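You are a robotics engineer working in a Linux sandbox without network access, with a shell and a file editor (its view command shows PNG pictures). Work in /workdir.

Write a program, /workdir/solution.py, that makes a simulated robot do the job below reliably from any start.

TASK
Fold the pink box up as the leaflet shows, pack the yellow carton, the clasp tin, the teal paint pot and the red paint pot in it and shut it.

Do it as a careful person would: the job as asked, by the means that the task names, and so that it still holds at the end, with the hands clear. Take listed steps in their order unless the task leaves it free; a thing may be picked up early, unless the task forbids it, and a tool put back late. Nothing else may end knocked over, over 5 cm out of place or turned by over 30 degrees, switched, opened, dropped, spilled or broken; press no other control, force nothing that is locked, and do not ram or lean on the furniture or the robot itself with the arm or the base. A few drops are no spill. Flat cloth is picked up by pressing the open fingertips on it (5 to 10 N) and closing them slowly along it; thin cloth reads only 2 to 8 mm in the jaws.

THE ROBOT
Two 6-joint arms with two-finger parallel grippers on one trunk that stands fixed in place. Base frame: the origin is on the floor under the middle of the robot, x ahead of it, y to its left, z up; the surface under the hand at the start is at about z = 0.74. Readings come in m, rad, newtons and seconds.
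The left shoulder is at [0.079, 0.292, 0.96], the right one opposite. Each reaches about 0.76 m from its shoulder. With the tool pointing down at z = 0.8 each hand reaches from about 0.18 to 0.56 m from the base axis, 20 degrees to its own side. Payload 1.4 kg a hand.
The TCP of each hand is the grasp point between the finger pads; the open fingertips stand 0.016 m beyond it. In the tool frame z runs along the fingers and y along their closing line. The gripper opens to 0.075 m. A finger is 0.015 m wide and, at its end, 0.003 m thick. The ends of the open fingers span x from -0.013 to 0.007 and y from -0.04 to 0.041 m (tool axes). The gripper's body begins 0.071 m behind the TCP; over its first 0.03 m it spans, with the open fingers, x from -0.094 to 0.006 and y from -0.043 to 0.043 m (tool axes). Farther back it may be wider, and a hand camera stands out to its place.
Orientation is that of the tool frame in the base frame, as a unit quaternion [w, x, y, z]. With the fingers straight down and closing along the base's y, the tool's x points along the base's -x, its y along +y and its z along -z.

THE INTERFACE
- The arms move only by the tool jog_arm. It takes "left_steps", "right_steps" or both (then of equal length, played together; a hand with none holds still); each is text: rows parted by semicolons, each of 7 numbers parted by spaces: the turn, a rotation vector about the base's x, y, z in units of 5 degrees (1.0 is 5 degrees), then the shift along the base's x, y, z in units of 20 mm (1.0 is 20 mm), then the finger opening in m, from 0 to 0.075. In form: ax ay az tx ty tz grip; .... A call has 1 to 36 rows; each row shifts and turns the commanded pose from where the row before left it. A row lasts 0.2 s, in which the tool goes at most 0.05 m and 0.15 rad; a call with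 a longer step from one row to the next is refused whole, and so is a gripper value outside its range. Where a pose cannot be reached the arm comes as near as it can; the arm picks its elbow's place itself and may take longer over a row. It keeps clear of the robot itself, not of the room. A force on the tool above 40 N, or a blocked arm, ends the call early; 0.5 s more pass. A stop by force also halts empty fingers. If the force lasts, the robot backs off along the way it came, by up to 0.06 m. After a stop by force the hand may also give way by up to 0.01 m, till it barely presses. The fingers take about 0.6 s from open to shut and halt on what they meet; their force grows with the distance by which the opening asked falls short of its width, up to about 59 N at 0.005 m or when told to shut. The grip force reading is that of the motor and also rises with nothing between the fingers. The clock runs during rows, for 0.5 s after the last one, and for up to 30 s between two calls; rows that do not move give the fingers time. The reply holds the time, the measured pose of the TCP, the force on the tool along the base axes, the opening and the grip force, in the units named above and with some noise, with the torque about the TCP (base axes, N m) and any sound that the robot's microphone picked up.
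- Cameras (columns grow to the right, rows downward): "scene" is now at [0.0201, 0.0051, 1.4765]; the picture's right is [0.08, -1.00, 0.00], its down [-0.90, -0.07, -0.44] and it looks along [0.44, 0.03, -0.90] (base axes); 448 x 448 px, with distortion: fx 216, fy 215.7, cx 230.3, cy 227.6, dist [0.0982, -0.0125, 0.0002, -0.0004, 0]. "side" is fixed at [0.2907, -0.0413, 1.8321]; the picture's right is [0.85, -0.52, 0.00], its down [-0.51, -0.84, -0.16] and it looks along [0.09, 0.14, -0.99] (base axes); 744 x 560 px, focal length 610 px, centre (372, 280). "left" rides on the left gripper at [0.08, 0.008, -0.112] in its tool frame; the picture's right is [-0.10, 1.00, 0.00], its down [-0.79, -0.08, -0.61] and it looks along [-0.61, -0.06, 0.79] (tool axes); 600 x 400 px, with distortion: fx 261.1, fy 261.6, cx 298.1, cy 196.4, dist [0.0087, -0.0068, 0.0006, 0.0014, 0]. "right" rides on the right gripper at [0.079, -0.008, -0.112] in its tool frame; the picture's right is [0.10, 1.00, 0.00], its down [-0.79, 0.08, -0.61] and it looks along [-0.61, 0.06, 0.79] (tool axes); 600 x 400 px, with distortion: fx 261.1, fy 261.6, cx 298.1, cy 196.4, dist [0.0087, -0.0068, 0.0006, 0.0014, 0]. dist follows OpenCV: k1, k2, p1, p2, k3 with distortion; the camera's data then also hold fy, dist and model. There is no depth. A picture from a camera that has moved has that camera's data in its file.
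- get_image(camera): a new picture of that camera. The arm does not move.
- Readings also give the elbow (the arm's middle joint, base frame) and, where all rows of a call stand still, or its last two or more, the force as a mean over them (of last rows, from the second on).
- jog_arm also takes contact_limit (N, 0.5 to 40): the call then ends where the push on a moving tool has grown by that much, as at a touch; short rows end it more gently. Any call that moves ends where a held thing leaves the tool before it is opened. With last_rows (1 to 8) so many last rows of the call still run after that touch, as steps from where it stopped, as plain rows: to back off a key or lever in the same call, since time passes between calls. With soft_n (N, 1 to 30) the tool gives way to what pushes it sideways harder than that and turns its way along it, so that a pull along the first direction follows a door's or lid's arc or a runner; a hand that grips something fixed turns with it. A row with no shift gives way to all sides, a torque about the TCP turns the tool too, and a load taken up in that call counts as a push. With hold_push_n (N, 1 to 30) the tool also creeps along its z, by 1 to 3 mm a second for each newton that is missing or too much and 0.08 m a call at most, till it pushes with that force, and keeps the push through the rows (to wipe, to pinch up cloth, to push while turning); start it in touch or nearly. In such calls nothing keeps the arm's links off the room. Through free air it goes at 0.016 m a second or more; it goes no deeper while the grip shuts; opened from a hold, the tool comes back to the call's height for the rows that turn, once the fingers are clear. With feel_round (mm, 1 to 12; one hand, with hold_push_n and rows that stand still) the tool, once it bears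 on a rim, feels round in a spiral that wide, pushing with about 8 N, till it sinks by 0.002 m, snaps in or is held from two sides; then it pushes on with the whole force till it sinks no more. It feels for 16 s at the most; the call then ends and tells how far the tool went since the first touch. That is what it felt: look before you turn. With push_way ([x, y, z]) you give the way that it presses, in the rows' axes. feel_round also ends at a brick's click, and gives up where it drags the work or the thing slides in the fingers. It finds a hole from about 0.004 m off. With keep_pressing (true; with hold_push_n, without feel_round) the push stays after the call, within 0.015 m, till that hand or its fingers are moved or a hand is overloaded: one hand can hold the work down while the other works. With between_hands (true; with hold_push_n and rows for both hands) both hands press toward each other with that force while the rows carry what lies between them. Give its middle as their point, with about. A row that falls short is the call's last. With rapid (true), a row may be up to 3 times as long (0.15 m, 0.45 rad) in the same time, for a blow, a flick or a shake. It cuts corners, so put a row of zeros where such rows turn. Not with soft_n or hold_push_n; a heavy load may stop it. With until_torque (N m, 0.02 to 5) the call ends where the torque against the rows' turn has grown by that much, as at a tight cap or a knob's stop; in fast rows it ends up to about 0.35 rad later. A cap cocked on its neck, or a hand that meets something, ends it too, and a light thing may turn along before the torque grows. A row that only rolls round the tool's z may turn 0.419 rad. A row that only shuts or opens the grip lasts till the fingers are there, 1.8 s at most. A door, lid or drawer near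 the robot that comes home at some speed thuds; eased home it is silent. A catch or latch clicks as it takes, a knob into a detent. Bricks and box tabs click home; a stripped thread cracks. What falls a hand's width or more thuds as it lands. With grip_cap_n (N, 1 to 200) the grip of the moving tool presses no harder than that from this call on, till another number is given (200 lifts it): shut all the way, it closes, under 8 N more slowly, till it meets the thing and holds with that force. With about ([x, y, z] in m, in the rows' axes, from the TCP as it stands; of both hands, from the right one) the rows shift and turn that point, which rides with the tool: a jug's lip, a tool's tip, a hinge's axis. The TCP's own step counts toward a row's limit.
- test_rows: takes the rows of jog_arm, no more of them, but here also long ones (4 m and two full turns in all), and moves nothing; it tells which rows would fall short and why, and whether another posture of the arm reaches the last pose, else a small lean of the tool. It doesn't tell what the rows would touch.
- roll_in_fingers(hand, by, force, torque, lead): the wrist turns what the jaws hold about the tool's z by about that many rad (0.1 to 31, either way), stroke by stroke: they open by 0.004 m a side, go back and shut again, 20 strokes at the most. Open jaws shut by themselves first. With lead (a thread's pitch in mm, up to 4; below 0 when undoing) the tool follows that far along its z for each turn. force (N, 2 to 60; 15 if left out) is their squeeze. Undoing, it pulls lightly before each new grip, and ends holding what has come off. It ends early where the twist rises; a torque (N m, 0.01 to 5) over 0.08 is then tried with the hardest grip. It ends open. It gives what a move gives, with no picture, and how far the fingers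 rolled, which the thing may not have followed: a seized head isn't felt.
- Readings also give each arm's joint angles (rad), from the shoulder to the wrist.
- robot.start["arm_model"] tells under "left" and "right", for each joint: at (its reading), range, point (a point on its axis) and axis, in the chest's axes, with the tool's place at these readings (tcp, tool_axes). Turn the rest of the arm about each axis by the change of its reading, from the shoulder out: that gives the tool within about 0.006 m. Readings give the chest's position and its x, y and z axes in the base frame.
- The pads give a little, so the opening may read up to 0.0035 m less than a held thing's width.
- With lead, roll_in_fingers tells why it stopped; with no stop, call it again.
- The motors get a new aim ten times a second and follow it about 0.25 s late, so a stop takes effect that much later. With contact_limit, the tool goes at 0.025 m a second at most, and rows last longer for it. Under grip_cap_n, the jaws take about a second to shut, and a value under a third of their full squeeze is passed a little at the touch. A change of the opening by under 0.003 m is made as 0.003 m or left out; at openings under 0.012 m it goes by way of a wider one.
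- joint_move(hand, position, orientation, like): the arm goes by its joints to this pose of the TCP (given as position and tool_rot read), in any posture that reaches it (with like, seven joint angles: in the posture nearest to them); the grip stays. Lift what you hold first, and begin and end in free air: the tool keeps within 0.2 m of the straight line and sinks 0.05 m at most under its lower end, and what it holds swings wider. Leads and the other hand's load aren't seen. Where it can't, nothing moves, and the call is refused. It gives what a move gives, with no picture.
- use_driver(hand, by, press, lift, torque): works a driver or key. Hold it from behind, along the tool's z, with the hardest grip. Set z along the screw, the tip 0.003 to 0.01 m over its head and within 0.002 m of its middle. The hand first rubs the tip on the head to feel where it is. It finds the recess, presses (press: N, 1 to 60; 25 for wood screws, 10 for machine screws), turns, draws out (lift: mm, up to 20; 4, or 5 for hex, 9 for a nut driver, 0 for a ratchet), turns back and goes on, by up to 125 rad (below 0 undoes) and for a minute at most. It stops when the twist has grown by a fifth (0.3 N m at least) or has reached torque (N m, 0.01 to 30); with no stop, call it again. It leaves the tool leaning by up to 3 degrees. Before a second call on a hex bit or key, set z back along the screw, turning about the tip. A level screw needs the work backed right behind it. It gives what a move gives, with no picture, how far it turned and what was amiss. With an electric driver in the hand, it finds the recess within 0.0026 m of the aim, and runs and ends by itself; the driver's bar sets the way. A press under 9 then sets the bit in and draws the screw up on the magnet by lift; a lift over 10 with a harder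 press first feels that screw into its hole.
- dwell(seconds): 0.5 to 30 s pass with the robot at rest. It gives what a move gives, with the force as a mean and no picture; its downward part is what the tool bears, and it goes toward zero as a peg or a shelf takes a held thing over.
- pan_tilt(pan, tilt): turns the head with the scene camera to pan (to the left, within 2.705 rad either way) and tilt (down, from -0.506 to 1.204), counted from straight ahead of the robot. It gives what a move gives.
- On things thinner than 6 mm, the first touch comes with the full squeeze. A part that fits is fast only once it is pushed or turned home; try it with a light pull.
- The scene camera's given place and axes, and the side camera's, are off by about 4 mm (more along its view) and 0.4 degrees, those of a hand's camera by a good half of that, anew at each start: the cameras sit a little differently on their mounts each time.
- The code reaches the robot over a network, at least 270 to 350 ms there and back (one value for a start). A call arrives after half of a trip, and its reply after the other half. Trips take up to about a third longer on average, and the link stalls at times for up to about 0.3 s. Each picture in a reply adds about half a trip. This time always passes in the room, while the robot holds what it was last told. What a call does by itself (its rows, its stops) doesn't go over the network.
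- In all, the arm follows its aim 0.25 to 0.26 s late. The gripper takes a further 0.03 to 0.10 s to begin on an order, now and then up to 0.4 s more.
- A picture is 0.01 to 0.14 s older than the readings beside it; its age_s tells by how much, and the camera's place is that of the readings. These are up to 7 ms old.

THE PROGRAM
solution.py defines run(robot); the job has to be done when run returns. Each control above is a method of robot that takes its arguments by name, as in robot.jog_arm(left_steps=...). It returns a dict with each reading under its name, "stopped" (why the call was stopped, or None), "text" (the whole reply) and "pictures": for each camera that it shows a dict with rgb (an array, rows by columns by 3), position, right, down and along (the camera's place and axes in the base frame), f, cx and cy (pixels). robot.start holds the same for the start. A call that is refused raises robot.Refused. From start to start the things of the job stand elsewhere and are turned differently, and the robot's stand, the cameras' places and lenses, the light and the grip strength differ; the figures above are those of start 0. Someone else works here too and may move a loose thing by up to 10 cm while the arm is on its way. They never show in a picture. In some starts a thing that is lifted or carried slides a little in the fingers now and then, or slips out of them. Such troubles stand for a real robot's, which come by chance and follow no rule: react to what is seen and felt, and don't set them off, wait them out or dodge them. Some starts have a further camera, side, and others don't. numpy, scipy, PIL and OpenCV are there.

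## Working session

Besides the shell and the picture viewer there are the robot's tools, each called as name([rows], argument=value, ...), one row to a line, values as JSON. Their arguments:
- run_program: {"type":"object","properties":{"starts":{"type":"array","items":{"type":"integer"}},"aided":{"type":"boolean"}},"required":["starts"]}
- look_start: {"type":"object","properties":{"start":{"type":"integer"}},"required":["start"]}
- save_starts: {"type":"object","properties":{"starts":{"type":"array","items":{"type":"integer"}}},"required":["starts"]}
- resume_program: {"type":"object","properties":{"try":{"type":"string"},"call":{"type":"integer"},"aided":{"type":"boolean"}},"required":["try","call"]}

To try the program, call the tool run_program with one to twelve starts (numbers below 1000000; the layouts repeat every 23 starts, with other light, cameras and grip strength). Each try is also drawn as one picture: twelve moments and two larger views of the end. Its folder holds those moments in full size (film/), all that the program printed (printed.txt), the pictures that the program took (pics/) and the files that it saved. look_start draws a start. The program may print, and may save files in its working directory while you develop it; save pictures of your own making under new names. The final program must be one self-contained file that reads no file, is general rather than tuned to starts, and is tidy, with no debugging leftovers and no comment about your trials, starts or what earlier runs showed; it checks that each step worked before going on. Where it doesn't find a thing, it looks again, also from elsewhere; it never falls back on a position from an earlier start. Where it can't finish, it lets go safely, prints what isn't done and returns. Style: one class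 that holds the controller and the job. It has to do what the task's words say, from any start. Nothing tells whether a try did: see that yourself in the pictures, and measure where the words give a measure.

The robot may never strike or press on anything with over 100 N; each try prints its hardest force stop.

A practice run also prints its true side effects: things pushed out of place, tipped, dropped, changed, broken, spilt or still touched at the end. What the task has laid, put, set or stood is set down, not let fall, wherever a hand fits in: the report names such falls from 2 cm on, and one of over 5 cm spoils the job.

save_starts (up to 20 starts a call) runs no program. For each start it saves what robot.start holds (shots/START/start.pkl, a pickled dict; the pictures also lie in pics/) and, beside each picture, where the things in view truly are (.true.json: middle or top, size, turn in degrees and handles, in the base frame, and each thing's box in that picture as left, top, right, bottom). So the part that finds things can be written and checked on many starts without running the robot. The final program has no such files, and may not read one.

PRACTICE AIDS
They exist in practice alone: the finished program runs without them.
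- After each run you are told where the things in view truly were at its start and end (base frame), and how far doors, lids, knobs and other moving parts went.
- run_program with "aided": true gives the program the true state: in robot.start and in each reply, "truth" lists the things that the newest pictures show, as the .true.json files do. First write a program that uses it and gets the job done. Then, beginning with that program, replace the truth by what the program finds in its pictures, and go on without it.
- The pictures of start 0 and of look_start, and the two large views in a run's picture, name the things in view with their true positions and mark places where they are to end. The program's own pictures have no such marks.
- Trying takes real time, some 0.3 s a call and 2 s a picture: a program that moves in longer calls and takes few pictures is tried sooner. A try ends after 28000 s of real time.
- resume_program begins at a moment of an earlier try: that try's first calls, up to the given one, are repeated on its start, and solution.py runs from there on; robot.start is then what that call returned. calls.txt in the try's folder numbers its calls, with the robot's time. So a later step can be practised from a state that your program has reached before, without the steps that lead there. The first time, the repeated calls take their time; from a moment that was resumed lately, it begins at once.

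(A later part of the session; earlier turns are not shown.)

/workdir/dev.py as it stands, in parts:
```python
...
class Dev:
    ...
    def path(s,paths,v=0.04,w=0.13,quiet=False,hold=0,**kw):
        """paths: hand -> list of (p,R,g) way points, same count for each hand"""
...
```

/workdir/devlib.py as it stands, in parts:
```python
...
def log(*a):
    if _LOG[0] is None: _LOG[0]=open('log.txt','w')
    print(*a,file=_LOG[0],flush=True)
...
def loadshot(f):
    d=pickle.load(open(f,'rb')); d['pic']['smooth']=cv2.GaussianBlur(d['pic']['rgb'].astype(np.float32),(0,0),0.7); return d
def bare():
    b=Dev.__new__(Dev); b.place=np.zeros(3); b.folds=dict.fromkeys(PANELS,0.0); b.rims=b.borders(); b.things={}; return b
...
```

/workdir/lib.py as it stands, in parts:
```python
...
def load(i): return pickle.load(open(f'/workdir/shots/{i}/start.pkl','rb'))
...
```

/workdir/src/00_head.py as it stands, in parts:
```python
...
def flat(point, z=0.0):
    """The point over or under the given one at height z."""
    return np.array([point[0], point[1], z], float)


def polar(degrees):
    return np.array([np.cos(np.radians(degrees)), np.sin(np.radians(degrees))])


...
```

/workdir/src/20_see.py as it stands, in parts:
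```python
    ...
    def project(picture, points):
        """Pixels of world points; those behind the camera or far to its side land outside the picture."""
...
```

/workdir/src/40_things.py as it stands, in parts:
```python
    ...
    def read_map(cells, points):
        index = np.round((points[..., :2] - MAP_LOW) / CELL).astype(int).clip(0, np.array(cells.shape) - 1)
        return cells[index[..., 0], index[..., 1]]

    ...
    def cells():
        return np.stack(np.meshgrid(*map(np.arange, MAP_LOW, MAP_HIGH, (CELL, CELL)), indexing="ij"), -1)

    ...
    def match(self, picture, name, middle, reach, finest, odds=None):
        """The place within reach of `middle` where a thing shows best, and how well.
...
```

```bash
cd /workdir; ls runs/065_start76/ | tr '\n' ' ' | cut -c1-600; grep "note seen" runs/065_start76/log.txt | head -12; cat > /tmp/v.py <<'EOF'
import sys; sys.path.insert(0,'/workdir')
from devlib import *
ims=[]
for n in (397,418,422):
    d=loadshot('runs/065_start76/shot_%03d.pkl'%n); im=d['pic']['rgb']
    if d['cam']=='scene': im=cv2.resize(im,None,fx=2,fy=2,interpolation=cv2.INTER_CUBIC)
    ims.append(im)
    print(n,d['cam'],{k:np.round(np.array(d['T'][k]['centre'])*1e3) for k in THINGS})
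Image.fromarray(np.hstack([ims[0][150:750],np.pad(ims[1],((0,200),(0,0),(0,0)))])).save('v/m.png')
EOF
python /tmp/v.py
```

```text
calls.txt film film.png log.txt pics printed.txt shot_004.pkl shot_007.pkl shot_009.pkl shot_011.pkl shot_013.pkl shot_015.pkl shot_017.pkl shot_019.pkl shot_021.pkl shot_024.pkl shot_026.pkl shot_028.pkl shot_030.pkl shot_032.pkl shot_034.pkl shot_036.pkl shot_038.pkl shot_042.pkl shot_048.pkl shot_051.pkl shot_065.pkl shot_067.pkl shot_081.pkl shot_083.pkl shot_095.pkl shot_098.pkl shot_118.pkl shot_139.pkl shot_170.pkl shot_230.pkl shot_244.pkl shot_305.pkl shot_332.pkl shot_358.pkl shot_373.pkl shot_392.pkl shot_397.pkl shot_400.pkl shot_404.pkl shot_407.pkl shot_418.pkl shot_422.pkl shot_
   note seen red paint pot [550.  217.5   0. ] 0.81 7.91 T [ 547.  218. -141.]
   note seen red paint pot [549. 218.   0.] 0.81 1.12 T [ 547.  218. -141.]
   note seen teal paint pot [393.5 246.    0. ] 0.75 8.08 T [393. 245.  75.]
   note seen teal paint pot [393. 246.   0.] 0.76 0.5 T [393. 245.  75.]
   note seen yellow carton [ 579.5 -135.5   44. ] 0.81 4.3 T [ 575. -137.   44.]
   note seen yellow carton [ 579.  -135.5   44. ] 0.81 0.5 T [ 575. -137.   44.]
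   note seen clasp tin [ 396.  -149.5    0. ] 0.64 3.81 T [ 394. -148.  115.]
   note seen clasp tin [ 396.  -149.5    0. ] 0.62 0.0 T [ 394. -148.  115.]
   note seen yellow carton [ 557. -258.    1.] 0.8 2.5 T [ 553. -259.    0.]
   note seen yellow carton [ 556.  -259.5    1. ] 0.8 1.8 T [ 553. -259.    0.]
   note seen clasp tin [347.5  41.5   0. ] 0.48 49.4 T [ 399. -356.   70.]
   note seen clasp tin [323. 117.   0.] 0.53 24.21 T [ 399. -356.   70.]
397 scene {'yellow carton': array([ 553., -259.,  753.]), 'clasp tin': array([ 399., -356.,  751.]), 'teal paint pot': array([391., 301., 756.]), 'red paint pot': array([534., 327., 756.])}
418 right {'yellow carton': array([370.,  82., 756.]), 'clasp tin': array([ 399., -356.,  751.]), 'teal paint pot': array([391., 301., 756.]), 'red paint pot': array([534., 327., 756.])}
422 scene {'yellow carton': array([370.,  82., 756.]), 'clasp tin': array([ 399., -356.,  751.]), 'teal paint pot': array([391., 301., 756.]), 'red paint pot': array([534., 327., 756.])}
```

View /workdir/v/m.png

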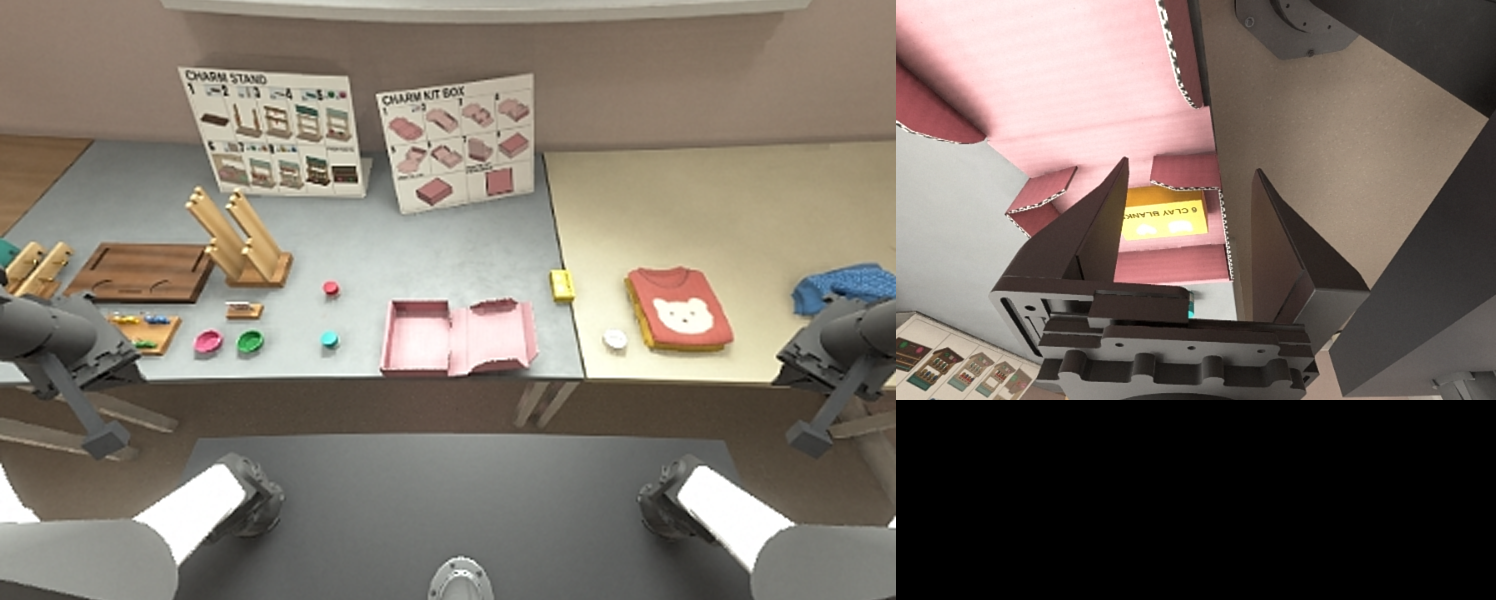

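```bash
cd /workdir; cat src/20_see.py
```

```text
    # ------------------------------------------------------------------ cameras

    @staticmethod
    def read_place(picture):
        """Place and axes of a camera as its picture tells them."""
        view = np.column_stack([picture[key] for key in ("right", "down", "along")])
        return 1e3 * np.array(picture["position"]) - ORIGIN, Rotation.from_matrix(view).as_matrix()

    def camera_pose(self, hand, q, skew=None):
        """True place and axes of a hand's camera at these readings."""
        skew = self.skew[hand] if skew is None else skew
        tcp, axes = self.true_pose(hand, q, skew)
        eye, view = self.mount[hand]
        return tcp + axes @ (eye + skew[9:12]), axes @ turn(skew[12:]) @ view

    @staticmethod
    def burnt(picture):
        """The share of a picture that is plain white."""
        return (picture["rgb"][::4, ::4].min(-1) > 245).mean()

    def shoot(self, camera):
        """A new picture, with the camera's place `eye` and its axes `view` in the world frame.

        The exposure wavers, so a picture that is burnt out is taken again.
        """
        pictures = []
        while len(pictures) < 4 and all(self.burnt(picture) > 0.15 for picture in pictures):
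            pictures.append(dict(self.robot.get_image(camera=camera)["pictures"][camera]))
        picture = min(pictures, key=self.burnt)
        eye, view = self.read_place(picture)
        if camera in SIDE:
            axes = view @ self.mount[camera][1].T
            picture["q"] = self.inverse(camera, eye - axes @ self.mount[camera][0], axes)
            eye, view = self.camera_pose(camera, picture["q"])
        picture.update(eye=eye, view=view, smooth=cv2.GaussianBlur(picture["rgb"].astype(np.float32), (0, 0), 0.7))
        return picture

    @staticmethod
    def project(picture, points):
        """Pixels of world points; those behind the camera or far to its side land outside the picture."""
        seen = (points - picture["eye"]) @ picture["view"]
        x, y = np.moveaxis(seen[..., :2] / np.maximum(seen[..., 2:], 1.0), -1, 0)
        k1, k2, p1, p2, _ = picture.get("dist", np.zeros(5))
        square = np.minimum(x * x + y * y, 3.0)
        gain = 1 + k1 * square + k2 * square ** 2
        x, y = x * gain + 2 * p1 * x * y + p2 * (square + 2 * x * x), y * gain + 2 * p2 * x * y + p1 * (square + 2 * y * y)
        pixels = np.stack([picture["f"] * x + picture["cx"], picture.get("fy", picture["f"]) * y + picture["cy"]], -1)
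        return np.where(seen[..., 2:] > 20, pixels, -1e4).clip(-1e4, 1e4)

    @staticmethod
    def sample(picture, pixels):
        """Colours at a grid of pixels; black outside the picture."""
        return cv2.remap(picture["smooth"], pixels.astype(np.float32), None, cv2.INTER_LINEAR)

    def plan_view(self, picture, low, high, step, z=0.0):
        """A grid of points between two corners at height z, and the picture's colours at them."""
        x, y = np.meshgrid(np.arange(low[0], high[0], step), np.arange(low[1], high[1], step), indexing="ij")
        points = np.stack([x, y, np.full(x.shape, z)], -1)
        return points, self.sample(picture, self.project(picture, points))

    # ------------------------------------------------------------------ the model of the box

    @staticmethod
    def frames(place, folds):
        """For each panel, the turn and shift that take its points from the flat blank into the world."""
        frames = {None: (about(EZ, place[2]), flat(place, CARD / 2))}
        for name, panel in PANELS.items():
            axes, shift = frames[panel.parent]
            if folds.get(name):
                bend, crease = about((panel.out[1], -panel.out[0], 0), folds[name]), flat(panel.crease)
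                axes, shift = axes @ bend, shift + axes @ (crease - bend @ crease)
            frames[name] = axes, shift
        return tuple(np.array([frames[name][k] for name in PANELS]) for k in (0, 1))

    def spot(self, u, v, z=0.0):
        """World point of a point in the box's frame."""
        return flat(self.place) + self.way(u, v, z)

    def way(self, u, v, z=0.0):
        """World direction of a direction in the box's frame."""
        return about(EZ, self.place[2]) @ (u, v, z)

    @staticmethod
    def sides(corners):
        """Start, run and outward normal of each side of a convex polygon."""
        corners = np.array(corners, float)
        runs = np.roll(corners, -1, 0) - corners
        normals = unit(runs[:, ::-1] * (1, -1))
        return corners, runs, normals * np.sign(((corners - corners.mean(0)) * normals).sum(1))[:, None]

    def first_hit(self, frames, eye, rays):
        """For each ray from the eye, the first panel that it meets (-1: none) and how far off that is."""
        hit, depth = np.full(len(rays), -1), np.full(len(rays), np.inf)
        for index, (panel, axes, shift) in enumerate(zip(PANELS.values(), *frames)):
            start, runs = (eye - shift) @ axes, rays @ axes
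            reach = -start[2] / np.where(np.abs(runs[:, 2]) < 1e-6, 1e-6, runs[:, 2])
            corners, _, normals = self.sides(panel.corners)
            inside = ((start + reach[:, None] * runs)[:, :2] @ normals.T <= (corners * normals).sum(1)).all(1)
            nearer = inside & (reach > 0) & (reach < depth)
            hit[nearer], depth[nearer] = index, reach[nearer]
        return hit, depth

    def borders(self):
        """Points round the panels: their panel, place, run and way out in it, and whether the card is cut there."""
        found = []
        for index, panel in enumerate(PANELS.values()):
            for corner, run, normal in zip(*self.sides(panel.corners)):
                length = np.linalg.norm(run)
                found += [(index, *(corner + run * at / length), 0, *run / length, 0, *normal, 0)
                          for at in np.linspace(3, length - 3, int(length / 5)) if length > 12]
        owner, local, runs, outs = np.split(np.array(found), (1, 4, 7), axis=1)
        blank = self.frames(np.zeros(3), {})
        cut = self.first_hit(blank, 1e6 * EZ, unit(local + 0.5 * outs - 1e6 * EZ))[0] < 0
        return owner[:, 0].astype(int), local, runs, outs, cut

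    def edges(self, picture, frames):
        """The box's edges that show in a picture.

        Gives points on them as panel and place in it, their pixels, the normals in the picture, and
        whether the pink ends there, at the room or at a white cut face, or only changes its shade.
        """
        owner, local, runs, outs, cut = (np.repeat(part, 2, axis=0) for part in self.rims)
        local[:, 2] = np.resize((CARD / 2, -CARD / 2), len(local))
        faces, runs, outs = (np.einsum("nij,nj->ni", frames[0][owner], part) for part in (unit(local * EZ), runs, outs))
        points = self.carried(frames, owner, local)
        rays = points - picture["eye"]
        depth = np.linalg.norm(rays, axis=1)
        white = cut & ((rays * outs).sum(1) < -0.25 * depth)
        beyond = unit(np.cross(runs, rays))
        beyond *= np.sign((beyond * np.where(white[:, None], -faces, outs)).sum(1))[:, None]
        within, front = self.first_hit(frames, picture["eye"], unit(rays - 2 * beyond))
        behind, far = self.first_hit(frames, picture["eye"], unit(rays + 3.5 * beyond))
        bent = np.abs((frames[0][behind][:, :, 2] * faces).sum(1)) < 0.8
        outline = (((beyond * faces).sum(1) > 0) & ((beyond * outs).sum(1) > 0.12)
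                   & ((behind < 0) | (far > depth + 14) & (behind != owner) & (bent | (points[:, 2] > 9))))
        pixels = self.project(picture, points)
        keep = ((within >= 0) & (front > depth - 6) & (far > depth - 6) & ("q" in picture or points[:, 0] > HIDDEN)
                & np.where(white, (behind < 0) | (points[:, 2] > 9), outline)
                & (pixels > 6).all(1) & (pixels < np.array(picture["rgb"].shape[1::-1]) - 7).all(1))
        along = unit(self.project(picture, points + runs) - pixels)
        normals = along[:, ::-1] * (1, -1)
        normals *= np.sign(((self.project(picture, points + beyond) - pixels) * normals).sum(1))[:, None]
        return owner[keep], local[keep], pixels[keep], normals[keep], (white | (behind < 0))[keep]

    @staticmethod
    def carried(frames, owner, local):
        return np.einsum("nij,nj->ni", frames[0][owner], local) + frames[1][owner]

    def contrast(self, picture, pixels, normals, lone, reach):
        """Offsets across each edge and how much the picture looks like that edge there (1: clearly)."""
        offsets = np.arange(-reach - 2.5, reach + 2.6, 0.5)
        colours = self.sample(picture, pixels[:, None] + normals[:, None] * offsets[:, None]) + 8
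        logs = np.log(colours)
        step = logs[:, 3:-7] - logs[:, 7:-3]
        outline = (1.25 * step[..., 0] - step[..., 1]) / 0.08
        shade = np.abs(step.mean(-1)) / 0.05
        light = colours[..., 0] > 0.3 * np.percentile(picture["smooth"][::8, ::8, 0], 90)
        open_view = light[:, :-10] & light[:, 10:]
        in_view = (open_view.mean(1) > 0.5) & (colours.min((1, 2)) < 248)
        return offsets[5:-5], np.where(lone[:, None], outline, shade) * open_view, in_view

    def fit(self, picture, camera=(0, 0), place=(0, 0), folds=None, reaches=(12, 8, 5, 3, 3)):
        """Fits the model to the edges in a picture.

        `camera` and `place` give the spread of their shift and turn, `folds` that of each crease
        that may have moved. Gives the picture with its camera moved, the box's place, its folds,
        the information on the change of all these, and the number of edge points that agree.
        """
        folds = folds or {}
        spread = np.r_[np.repeat(camera, 3), place[0], place[0], place[1], list(folds.values())]
        free = np.flatnonzero(spread)

        def state(x):
            change = np.zeros(len(spread))
            change[free] = x * spread[free]
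            bent = {name: self.folds[name] + by for name, by in zip(folds, change[9:])}
            return (dict(picture, eye=picture["eye"] + change[:3], view=turn(change[3:6]) @ picture["view"]),
                    self.place + change[6:9], {**self.folds, **bent})

        x, information, agree = np.zeros(len(free)), np.eye(len(free)), 0
        for reach in reaches:
            moved, *box = state(x)
            owner, local, pixels, normals, lone = self.edges(moved, self.frames(*box))
            if len(owner) < 12:
                break
            offsets, strength, _ = self.contrast(picture, pixels, normals, lone, reach)
            strength = np.sqrt(strength.clip(0))
            best = (strength * (1 - 0.4 * (offsets / reach) ** 2))[:, 1:-1].argmax(1) + 1
            before, peak, after = (strength[np.arange(len(best)), best + k] for k in (-1, 0, 1))
            off = offsets[best] + (0.25 * (after - before) / np.maximum(2 * peak - before - after, 1e-3)).clip(-.5, .5)
            slopes = np.zeros((len(owner), len(free)))
            for k, nudge in enumerate(0.01 * np.eye(len(free))):
                moved, *box = state(x + nudge)
                shifted = self.project(moved, self.carried(self.frames(*box), owner, local))
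                slopes[:, k] = ((shifted - pixels) * normals).sum(1) / 0.01
            step, scale = np.zeros(len(free)), reach / 4
            for _ in range(6):
                weight = (peak > 0.8) * np.where(lone, 0.5, 0.2) / (scale ** 2 + (off - slopes @ step) ** 2)
                information = (slopes.T * weight) @ slopes + np.eye(len(free))
                step = np.linalg.solve(information, (slopes.T * weight) @ off - x)
            x = x + step
            agree = int(((peak > 0.8) & (np.abs(off - slopes @ step) < 1)).sum())
        return *state(x), information / np.outer(spread[free], spread[free]), agree

    def support(self, picture, folds):
        """How many more of the model's edge points show in a picture than fail to, and the share that do."""
        _, _, pixels, normals, lone = self.edges(picture, self.frames(self.place, folds))
        if not len(pixels):
            return 0.0, 0.0
        _, strength, in_view = self.contrast(picture, pixels, normals, lone, 2)
        shown = strength.max(1).clip(0, 1.5)[in_view & lone] / 1.5
        return (shown - 0.4).sum(), shown.sum() / max(len(shown), 40)

    def measure(self, picture, names):
        """Updates the box's place and the named folds from a picture; gives the share of its edges that show."""
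        for reaches in (20, 12, 8, 5, 3), (5, 3):
            self.place = self.fit(picture, place=(8, 3), reaches=reaches)[1]
            for name in names:
                self.folds[name] = max(range(-4, 125, 4), key=lambda angle: (
                    self.support(picture, {**self.folds, name: angle})[0] - abs(angle - self.folds[name]) / 100))
        _, self.place, self.folds, _, _ = self.fit(picture, place=(4, 2), folds=dict.fromkeys(names, 4), reaches=(4, 3))
        return self.support(picture, self.folds)[1]

    def viewpoint(self, hand, point, height):
        """An aim from which the hand's camera sees a point of the table from above, clear of the fingers."""
        for pitch in range(-10, 41, 5):
            axes = self.stance(hand, EY, pitch=pitch)
            eye = flat(point, height) - EX * height * np.tan(np.radians(pitch + 19))
            aim = Aim(eye - axes @ self.mount[hand][0], axes, 0.0, np.zeros(3))
            if self.slack(hand, aim) > 0.1:
                break
        return aim._replace(tcp=np.maximum(aim.tcp, (250, -np.inf, height - 140)))

    def glance(self, hand, u, v, names=(), guesses=({},), height=270.0):
        """Looks at the box from over one of its points; updates its place and the named folds if the model fits.

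        `guesses` are the folds from which the search begins. Gives the picture, or None if it does not fit.
        """
        place, folds = self.place.copy(), dict(self.folds)
        with suppress(Stuck):
            self.travel({hand: self.viewpoint(hand, self.spot(u, v), height)}, over=125 if len(guesses) < 2 else 230)
        picture, fits = self.shoot(hand), [(0.55, place, folds)]
        for guess in guesses:
            self.place, self.folds = place.copy(), {**folds, **guess}
            fits.append((self.measure(picture, names), self.place, self.folds))
        share, self.place, self.folds = max(fits, key=lambda fit: fit[0])
        return picture if share > 0.55 else None

    def look(self, u, v, *names, guesses=({},)):
        """Glances with the clearer camera; if that fails, from the head, with the other hand, and from lower down."""
        for hand in SIDE:
            if self.aim[hand].force.any():
                self.let_go(hand, rise=90)
        best = "right" if self.glare["right"] < self.glare["left"] + 0.05 else "left"
        for attempt, (hand, height) in enumerate([(best, 270), (best, 270), (OTHER[best], 270), (best, 225), (OTHER[best], 225)]):
            if attempt == 1:
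                self.find_box(self.overview())
            self.park(OTHER[hand])
            picture = self.glance(hand, u, v, names, guesses, height)
            if picture:
                return picture
        raise Stuck("the box does not look as it should")

    # ------------------------------------------------------------------ finding the blank

    def overview(self, pan=0.0):
        """A picture from the head with both arms out of its way."""
        self.park(*SIDE)
        self.swing_aside()
        self.reading = self.robot.pan_tilt(pan=pan, tilt=1.0)
        picture = self.shoot("scene")
        self.park(*SIDE)
        return picture

    def panels(self, place, folds):
        """The corners of each panel in the world."""
        return [np.array([flat(corner) for corner in panel.corners]) @ axes.T + shift
                for panel, axes, shift in zip(PANELS.values(), *self.frames(place, folds))]

    @staticmethod
    def paint(shape, outlines):
        """A mask with these outlines (rows, columns) filled."""
        mask = np.zeros(shape, np.uint8)
        for outline in outlines:
            cv2.fillPoly(mask, [np.round(outline[:, 1::-1]).astype(np.int32)], 1)
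        return mask

    def find_box(self, picture):
        """Finds the box, folded as far as it is, in a picture from the head."""
        step, eye = 5.0, picture["eye"]
        points, colours = self.plan_view(picture, (-80, -650), (1050, 650), step)
        pink = np.log(colours + 8) @ (1.3, -1.6, 0.6)
        middle = pink[(np.abs(points[..., :2] - (480, 0)) < (180, 330)).all(-1)]
        pink = ((pink - np.percentile(middle, 30)) / np.ptp(np.percentile(middle, (30, 88)))).clip(0, 1)
        pink[points[..., 0] < HIDDEN] = 0.5
        best, guess = -np.inf, flat(self.place)
        for yaw in range(0, 360, 3):
            shadows = [eye + (corners - eye) * eye[2] / (eye[2] - corners[:, 2:])
                       for corners in self.panels((*guess[:2], yaw), self.folds)]
            shape = self.paint((129, 129), [(shadow - guess) / step + 64 for shadow in shadows]).astype(np.float32)
            shape = 2 * shape - cv2.dilate(shape, np.ones((11, 11)))
            score = cv2.matchTemplate(pink.astype(np.float32), shape, cv2.TM_CCORR) / (shape > 0).sum()
            if score.max() > best:
                row, column = np.unravel_index(score.argmax(), score.shape)
                best, self.place = score.max(), np.array([*points[row + 64, column + 64, :2], wrap(yaw)])
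        self.place = self.fit(picture, camera=(3, 0.002), place=(10, 4), reaches=(5, 3, 2))[1]
        return best > 0.5

    def survey_poses(self, hand, count=8):
        """Poses that differ well from each other and in which the hand's camera sees the blank."""
        side, picture = SIDE[hand], self.robot.start["pictures"][hand]
        corners = np.concatenate(self.panels(self.place, self.folds))
        poses = []
        for x, y, z, lean, pitch, roll in itertools.product(
                (310, 390, 470, 550), (-70, 20, 110), (100, 150), (-10, 15, 40), (0, 25), (-40, 0, 90)):
            axes = about(EX, -side * lean) @ about(EY, -pitch) @ about(EZ, -side * roll) @ self.stance(hand, EY)
            aim = Aim(np.array([x, side * y, z], float), axes, 0.0, np.zeros(3))
            q, wrist = self.joints(hand, aim), aim.tcp - axes @ WRIST_TO_TCP
            eye, view = self.camera_pose(hand, q)
            pixels = self.project(dict(picture, eye=eye, view=view), corners)
            if (self.slack(hand, aim) > 0.2 and min(eye[0], wrist[0] - 40) > 200 and eye[2] > 120
                    and max(abs(eye[1]), abs(wrist[1])) < 240
                    and ((pixels > 0) & (pixels < (600, 280))).all(1).mean() > 0.45):
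                poses.append((q, aim))
        chosen = [self.joints(hand, self.aim[hand])]
        picked = []
        for _ in range(min(count, len(poses))):
            picked.append(max(poses, key=lambda pose: min(np.linalg.norm(pose[0] - q) for q in chosen)))
            chosen.append(picked[-1][0])
        order = min(itertools.permutations(range(len(picked))),
                    key=lambda tour: np.abs(np.diff([chosen[k + 1] for k in (-1, *tour, -1)], axis=0)).max(1).sum())
        return [picked[k][1] for k in order]

    def calibrate(self):
        """Learns where each hand and its camera truly are from pictures of the flat blank."""
        sights, first = [], self.place.copy()
        for hand in SIDE:
            for aim in self.survey_poses(hand):
                self.travel({hand: aim}, over=100)
                picture = self.shoot(hand)
                self.glare[hand] += (self.burnt(picture) - self.glare[hand]) / 5
                seen, _, _, information, agree = self.fit(picture, camera=(15, 0.06), reaches=(36, 30, 20, 12, 8, 5, 3, 3))
                if agree > 50:
                    lever = np.eye(6)
                    lever[:3, 3:] = np.cross(np.eye(3), seen["eye"] - self.true_pose(hand)[0]).T
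                    doubt = np.linalg.inv(information) + lever @ np.diag([0.8] * 3 + [0.003] * 3) ** 2 @ lever.T
                    sights.append((hand, picture["q"], self.place.copy(), seen["eye"], seen["view"],
                                   np.linalg.inv(np.linalg.cholesky(doubt))))
                    self.adjust(sights, first)
            self.park(hand)
        return all(sum(sight[0] == hand for sight in sights) >= 4 for hand in SIDE)

    def adjust(self, sights, first):
        """The arms' errors and the blank's place that explain all sights of it best."""
        def misfit(x):
            skews, place = dict(zip(SIDE, x[:30].reshape(2, 15) * ARM_SPREAD)), first + x[30:] * (6, 6, 1)
            errors = [x]
            for hand, q, assumed, eye, view, weight in sights:
                swing = about(EZ, place[2] - assumed[2])
                own_eye, own_view = self.camera_pose(hand, q, skews[hand])
                errors.append(weight @ np.r_[flat(place) + swing @ (eye - flat(assumed)) - own_eye,
                                             turn_of(swing @ view @ own_view.T)])
            return np.concatenate(errors)

        start = np.r_[self.skew["left"] / ARM_SPREAD, self.skew["right"] / ARM_SPREAD, (self.place - first) / (6, 6, 1)]
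        result = least_squares(misfit, start, loss="soft_l1", f_scale=2, max_nfev=12)
        self.place = first + result.x[30:] * (6, 6, 1)
        for hand, skew in zip(SIDE, result.x[:30].reshape(2, 15) * ARM_SPREAD):
            q = self.joints(hand, self.aim[hand])
            self.skew[hand] = skew
            self.aim[hand] = Aim(*self.true_pose(hand, q), *self.aim[hand][2:])
```

```bash
cd /workdir; cat >> devlib.py <<'EOF'

def state_of(run,mark):
    import re
    m=re.search(r'== MARK %s call (\d+) t(\d+)'%mark,open('/workdir/runs/%s/log.txt'%run).read())
    if not m: return None,0
    n,t=int(m[1]),int(m[2]); end=os.path.getmtime('/workdir/runs/%s/log.txt'%run)
    sts=[(abs(os.path.getmtime(f)-end),pickle.load(open(f,'rb'))) for k in (t-1,t,t+1) for f in glob.glob('/workdir/states/%d_*.pkl'%k)]
    st=min((x for x in sts if x[1]['n']==n and x[1]['name']==mark),key=lambda x:x[0])[1]
    b=bare(); b.__dict__.update(st['d']); b.note=lambda *a:None; return b,n
def shots(run,cam=None,after=0):
    for f in sorted(glob.glob('/workdir/runs/%s/shot_*.pkl'%run),key=lambda f:int(f.split('_')[-1][:-4])):
        n=int(f.split('_')[-1][:-4])
        if n>after:
            d=loadshot(f)
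            if cam in (None,d['cam']): yield n,d
EOF
cat > t_seek.py <<'EOF'
import sys; sys.path.insert(0,'/workdir')
from devlib import *
for run in sorted(sum((glob.glob('runs/%s*'%a) for a in sys.argv[1:]),[])):
    run=run[5:]
    b,n=state_of(run,'fold_flap')
    if b is None: continue
    n,d=next(shots(run,'scene',n)); pic=d['pic']
    T={k:np.array(d['T'][k]['centre'])*1e3-ORIGIN for k in THINGS}
    old=dict(b.things); out=[]
    for k in THINGS:
        b.things={o:flat(T[o],d['T'][o]['yaw']) for o in THINGS if o!=k}
        true=b.match(pic,k,T[k],12,4.0)[1]
        odds=b.odds(k) if hasattr(b,'odds') else (ndimage.uniform_filter(b.table.astype(float), 50, mode="nearest") / 0.6).clip(0, 1)
        o2=odds*(np.linalg.norm(b.cells()-T[k][:2],axis=-1)>45)
        p,sc=b.match(pic,k,(470,0),(290,520),4.0,o2)
        out.append('%s %.2f(x%.2f)/%.2f@%d,%d'%(k[:4],true,b.read_map(odds,T[k]),sc,*p[:2]))
    print(run,*out,flush=True)
EOF
python t_seek.py 065
```

```text
065_start66 yell 0.54(x1.00)/0.33@280,-79 clas 0.69(x1.00)/0.46@278,-76 teal 0.68(x1.00)/0.17@512,63 red  0.69(x1.00)/0.63@483,73
065_start68 yell 0.64(x1.00)/0.29@250,-80 clas 0.72(x1.00)/0.29@223,-430 teal 0.71(x1.00)/0.16@513,-145 red  0.72(x1.00)/0.56@481,75
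065_start69 yell 0.65(x1.00)/0.32@256,-71 clas 0.70(x1.00)/0.31@341,87 teal 0.69(x1.00)/0.17@515,97 red  0.74(x1.00)/0.59@483,101
065_start70 yell 0.52(x1.00)/0.32@300,-298 clas 0.70(x1.00)/0.46@275,-9 teal 0.69(x1.00)/0.20@272,80 red  0.70(x1.00)/0.58@477,142
065_start71 yell 0.63(x1.00)/0.31@250,-88 clas 0.69(x1.00)/0.29@228,-443 teal 0.68(x1.00)/0.15@505,76 red  0.71(x1.00)/0.57@474,75
065_start72 yell 0.43(x1.00)/0.32@252,-94 clas 0.72(x1.00)/0.33@230,-294 teal 0.67(x1.00)/0.18@519,-98 red  0.70(x1.00)/0.64@484,54
065_start73 yell 0.60(x1.00)/0.31@247,-286 clas 0.52(x1.00)/0.28@341,82 teal 0.72(x1.00)/0.16@516,57 red  0.71(x1.00)/0.62@483,97
065_start75 yell 0.73(x1.00)/0.31@245,59 clas 0.72(x1.00)/0.29@343,61 teal 0.69(x1.00)/0.16@513,68 red  0.71(x1.00)/0.59@483,73
065_start76 yell 0.71(x1.00)/0.28@348,-304 clas 0.26(x1.00)/0.34@329,-4 teal 0.71(x1.00)/0.19@512,150 red  0.72(x1.00)/0.65@484,149
065_start77 yell 0.71(x1.00)/0.31@760,185 clas 0.57(x1.00)/0.33@763,165 teal 0.68(x1.00)/0.17@514,-21 red  0.67(x1.00)/0.53@482,70
065_start78 yell 0.59(x1.00)/0.33@304,-68 clas 0.68(x1.00)/0.49@278,17 teal 0.64(x1.00)/0.20@276,-1 red  0.69(x1.00)/0.53@479,76
```

```bash
cd /workdir; cat > /tmp/v.py <<'EOF'
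import sys; sys.path.insert(0,'/workdir')
from devlib import *
ims=[]
for run in ('065_start76','065_start73','065_start77','065_start72'):
    b,n=state_of(run,'fold_flap'); n,d=next(shots(run,'scene',n)); pic=d['pic']
    for k in ('clasp tin','yellow carton'):
        c=np.array(d['T'][k]['centre'])*1e3-ORIGIN; u=b.project(pic,c).astype(int)
        im=cv2.resize(pic['rgb'][u[1]-20:u[1]+20,u[0]-20:u[0]+20],(300,300),interpolation=cv2.INTER_NEAREST).copy()
        b.things={}; p,sc=b.match(pic,k,c,20,4.0); print(run,k,c,p,sc,b.match(pic,k,c,20,2.5))
        for a in range(0,360,15):
            if 'tin' in k:
                q=(b.project(pic,flat(p[:2]+25*polar(a),22))-u+20.5)*7.5; cv2.circle(im,tuple(q.astype(int).tolist()),1,(255,0,0),-1)
        ims.append(im)
Image.fromarray(np.vstack([np.hstack(ims[::2]),np.hstack(ims[1::2])])).save('v/m.png')
EOF
python /tmp/v.py
```

```text
065_start76 clasp tin [ 399. -356.   11.] [ 405.  -357.5    0. ] 0.2604138640527875 (array([ 405. , -357.5,    0. ]), np.float64(0.1770529493619831))
065_start76 yellow carton [ 553. -259.   13.] [ 559.5 -258.     1. ] 0.7084940275701302 (array([ 559.5, -258. ,    1. ]), np.float64(0.6033236990652279))
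065_start73 clasp tin [ 336. -291.   11.] [ 335. -295.    0.] 0.5243423334135973 (array([ 336. , -294.5,    0. ]), np.float64(0.4164453766326408))
065_start73 yellow carton [ 352. -385.   13.] [ 350. -387.   -1.] 0.5958135127196816 (array([ 350.5, -387.5,   -1. ]), np.float64(0.48657744687041704))
065_start77 clasp tin [ 397. -420.   11.] [ 399.  -423.5    0. ] 0.5726844045100111 (array([ 399. , -424.5,    0. ]), np.float64(0.4467681139012711))
065_start77 yellow carton [ 317. -326.   13.] [ 321.5 -332.    90. ] 0.7094252771801419 (array([ 320., -332.,   91.]), np.float64(0.6204016088453914))
065_start72 clasp tin [ 534. -239.   11.] [ 537.5 -235.5    0. ] 0.7156858974032931 (array([ 537.5, -236. ,    0. ]), np.float64(0.635146719821118))
065_start72 yellow carton [ 335. -334.   13.] [ 339.5 -330.     1. ] 0.4264208802383824 (array([ 339.5, -330. ,    0. ]), np.float64(0.34533640479062483))
```

View /workdir/v/m.png

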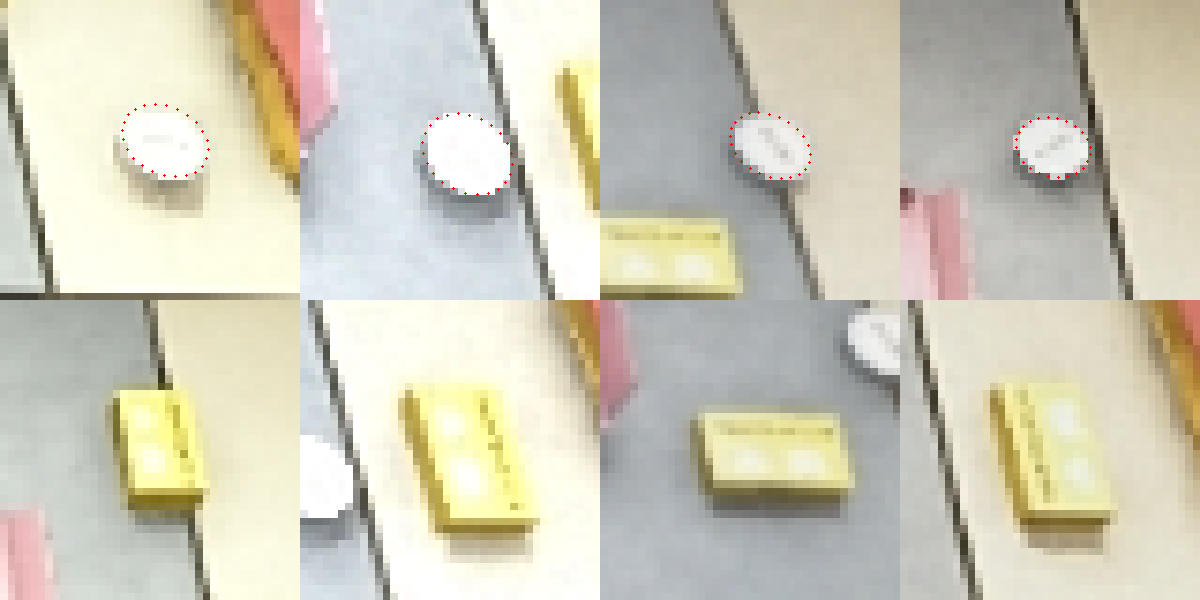

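```bash
cd /workdir; python - <<'EOF'
import glob,re
rows=[]
for f in glob.glob('runs/0[56]*/log.txt'):
    for l in open(f):
        m=re.match(r'\s+note seen (.*?) \[(.*?)\] (\S+) (\S+) T \[(.*?)\]',l)
        if m:
            p=list(map(float,m[2].split())); t=list(map(float,m[5].split()))
            rows.append((m[1],float(m[3]),float(m[4]),round(((p[0]-t[0])**2+(p[1]-t[1])**2)**.5),t[:2],f[5:16]))
for k in ('clasp tin','yellow carton','teal paint pot','red paint pot'):
    r=[x for x in rows if x[0]==k]; good=sorted(x[1:] for x in r if x[3]<16); bad=sorted((x[1:] for x in r if x[3]>=16),reverse=True)
    print(k,len(good),'lowest',good[:7]); print('   false',len(bad),bad[:5])
EOF
```

```text
clasp tin 148 lowest [(0.57, 1.12, 3, [391.0, -389.0], '060_start62'), (0.57, 1.8, 10, [264.0, -104.0], '058_start58'), (0.58, 1.12, 15, [379.0, -341.0], '058_start53'), (0.58, 6.5, 2, [391.0, -389.0], '060_start62'), (0.59, 0.71, 8, [398.0, -394.0], '058_start58'), (0.59, 1.12, 9, [523.0, -281.0], '053_start29'), (0.6, 0.71, 6, [259.0, -200.0], '060_start65')]
   false 75 [(0.7, 0.5, 178, [399.0, -356.0], '065_start76'), (0.68, 16.81, 180, [399.0, -356.0], '065_start76'), (0.65, 4.47, 173, [399.0, -356.0], '065_start76'), (0.63, 20.72, 178, [399.0, -356.0], '065_start76'), (0.62, 14.92, 27, [259.0, -212.0], '060_start60')]
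yellow carton 159 lowest [(0.46, 12.5, 11, [352.0, -344.0], '060_start47'), (0.47, 6.71, 2, [335.0, -334.0], '065_start72'), (0.47, 7.38, 2, [342.0, -342.0], '065_start70'), (0.48, 3.04, 5, [342.0, -342.0], '065_start70'), (0.48, 3.54, 5, [342.0, -342.0], '065_start70'), (0.48, 12.02, 10, [352.0, -344.0], '060_start47'), (0.49, 1.41, 6, [342.0, -342.0], '065_start70')]
   false 2 [(0.8, 17.18, 29, [476.0, -227.0], '060_start60'), (0.8, 0.5, 29, [476.0, -227.0], '060_start60')]
teal paint pot 96 lowest [(0.34, 52.02, 4, [252.0, 217.0], '065_start77'), (0.57, 9.51, 4, [207.0, 249.0], '060_start56'), (0.66, 52.14, 8, [601.0, 147.0], '053_start29'), (0.72, 1.0, 3, [207.0, 249.0], '060_start56'), (0.73, 3.54, 4, [286.0, 299.0], '065_start73'), (0.73, 10.69, 14, [393.0, 302.0], '058_start53'), (0.74, 0.0, 14, [393.0, 302.0], '058_start53')]
   false 2 [(0.78, 1.58, 27, [408.0, 180.0], '060_start60'), (0.77, 16.01, 26, [408.0, 180.0], '060_start60')]
red paint pot 118 lowest [(0.7, 2.5, 4, [317.0, 145.0], '065_start78'), (0.73, 1.12, 3, [317.0, 145.0], '065_start78'), (0.74, 0.71, 7, [327.0, 148.0], '058_start55'), (0.76, 1.0, 3, [314.0, 336.0], '060_start56'), (0.76, 3.81, 5, [339.0, 130.0], '065_start78'), (0.77, 3.61, 4, [290.0, 164.0], '058_start52'), (0.77, 8.02, 6, [327.0, 148.0], '058_start55')]
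   false 0 []
```

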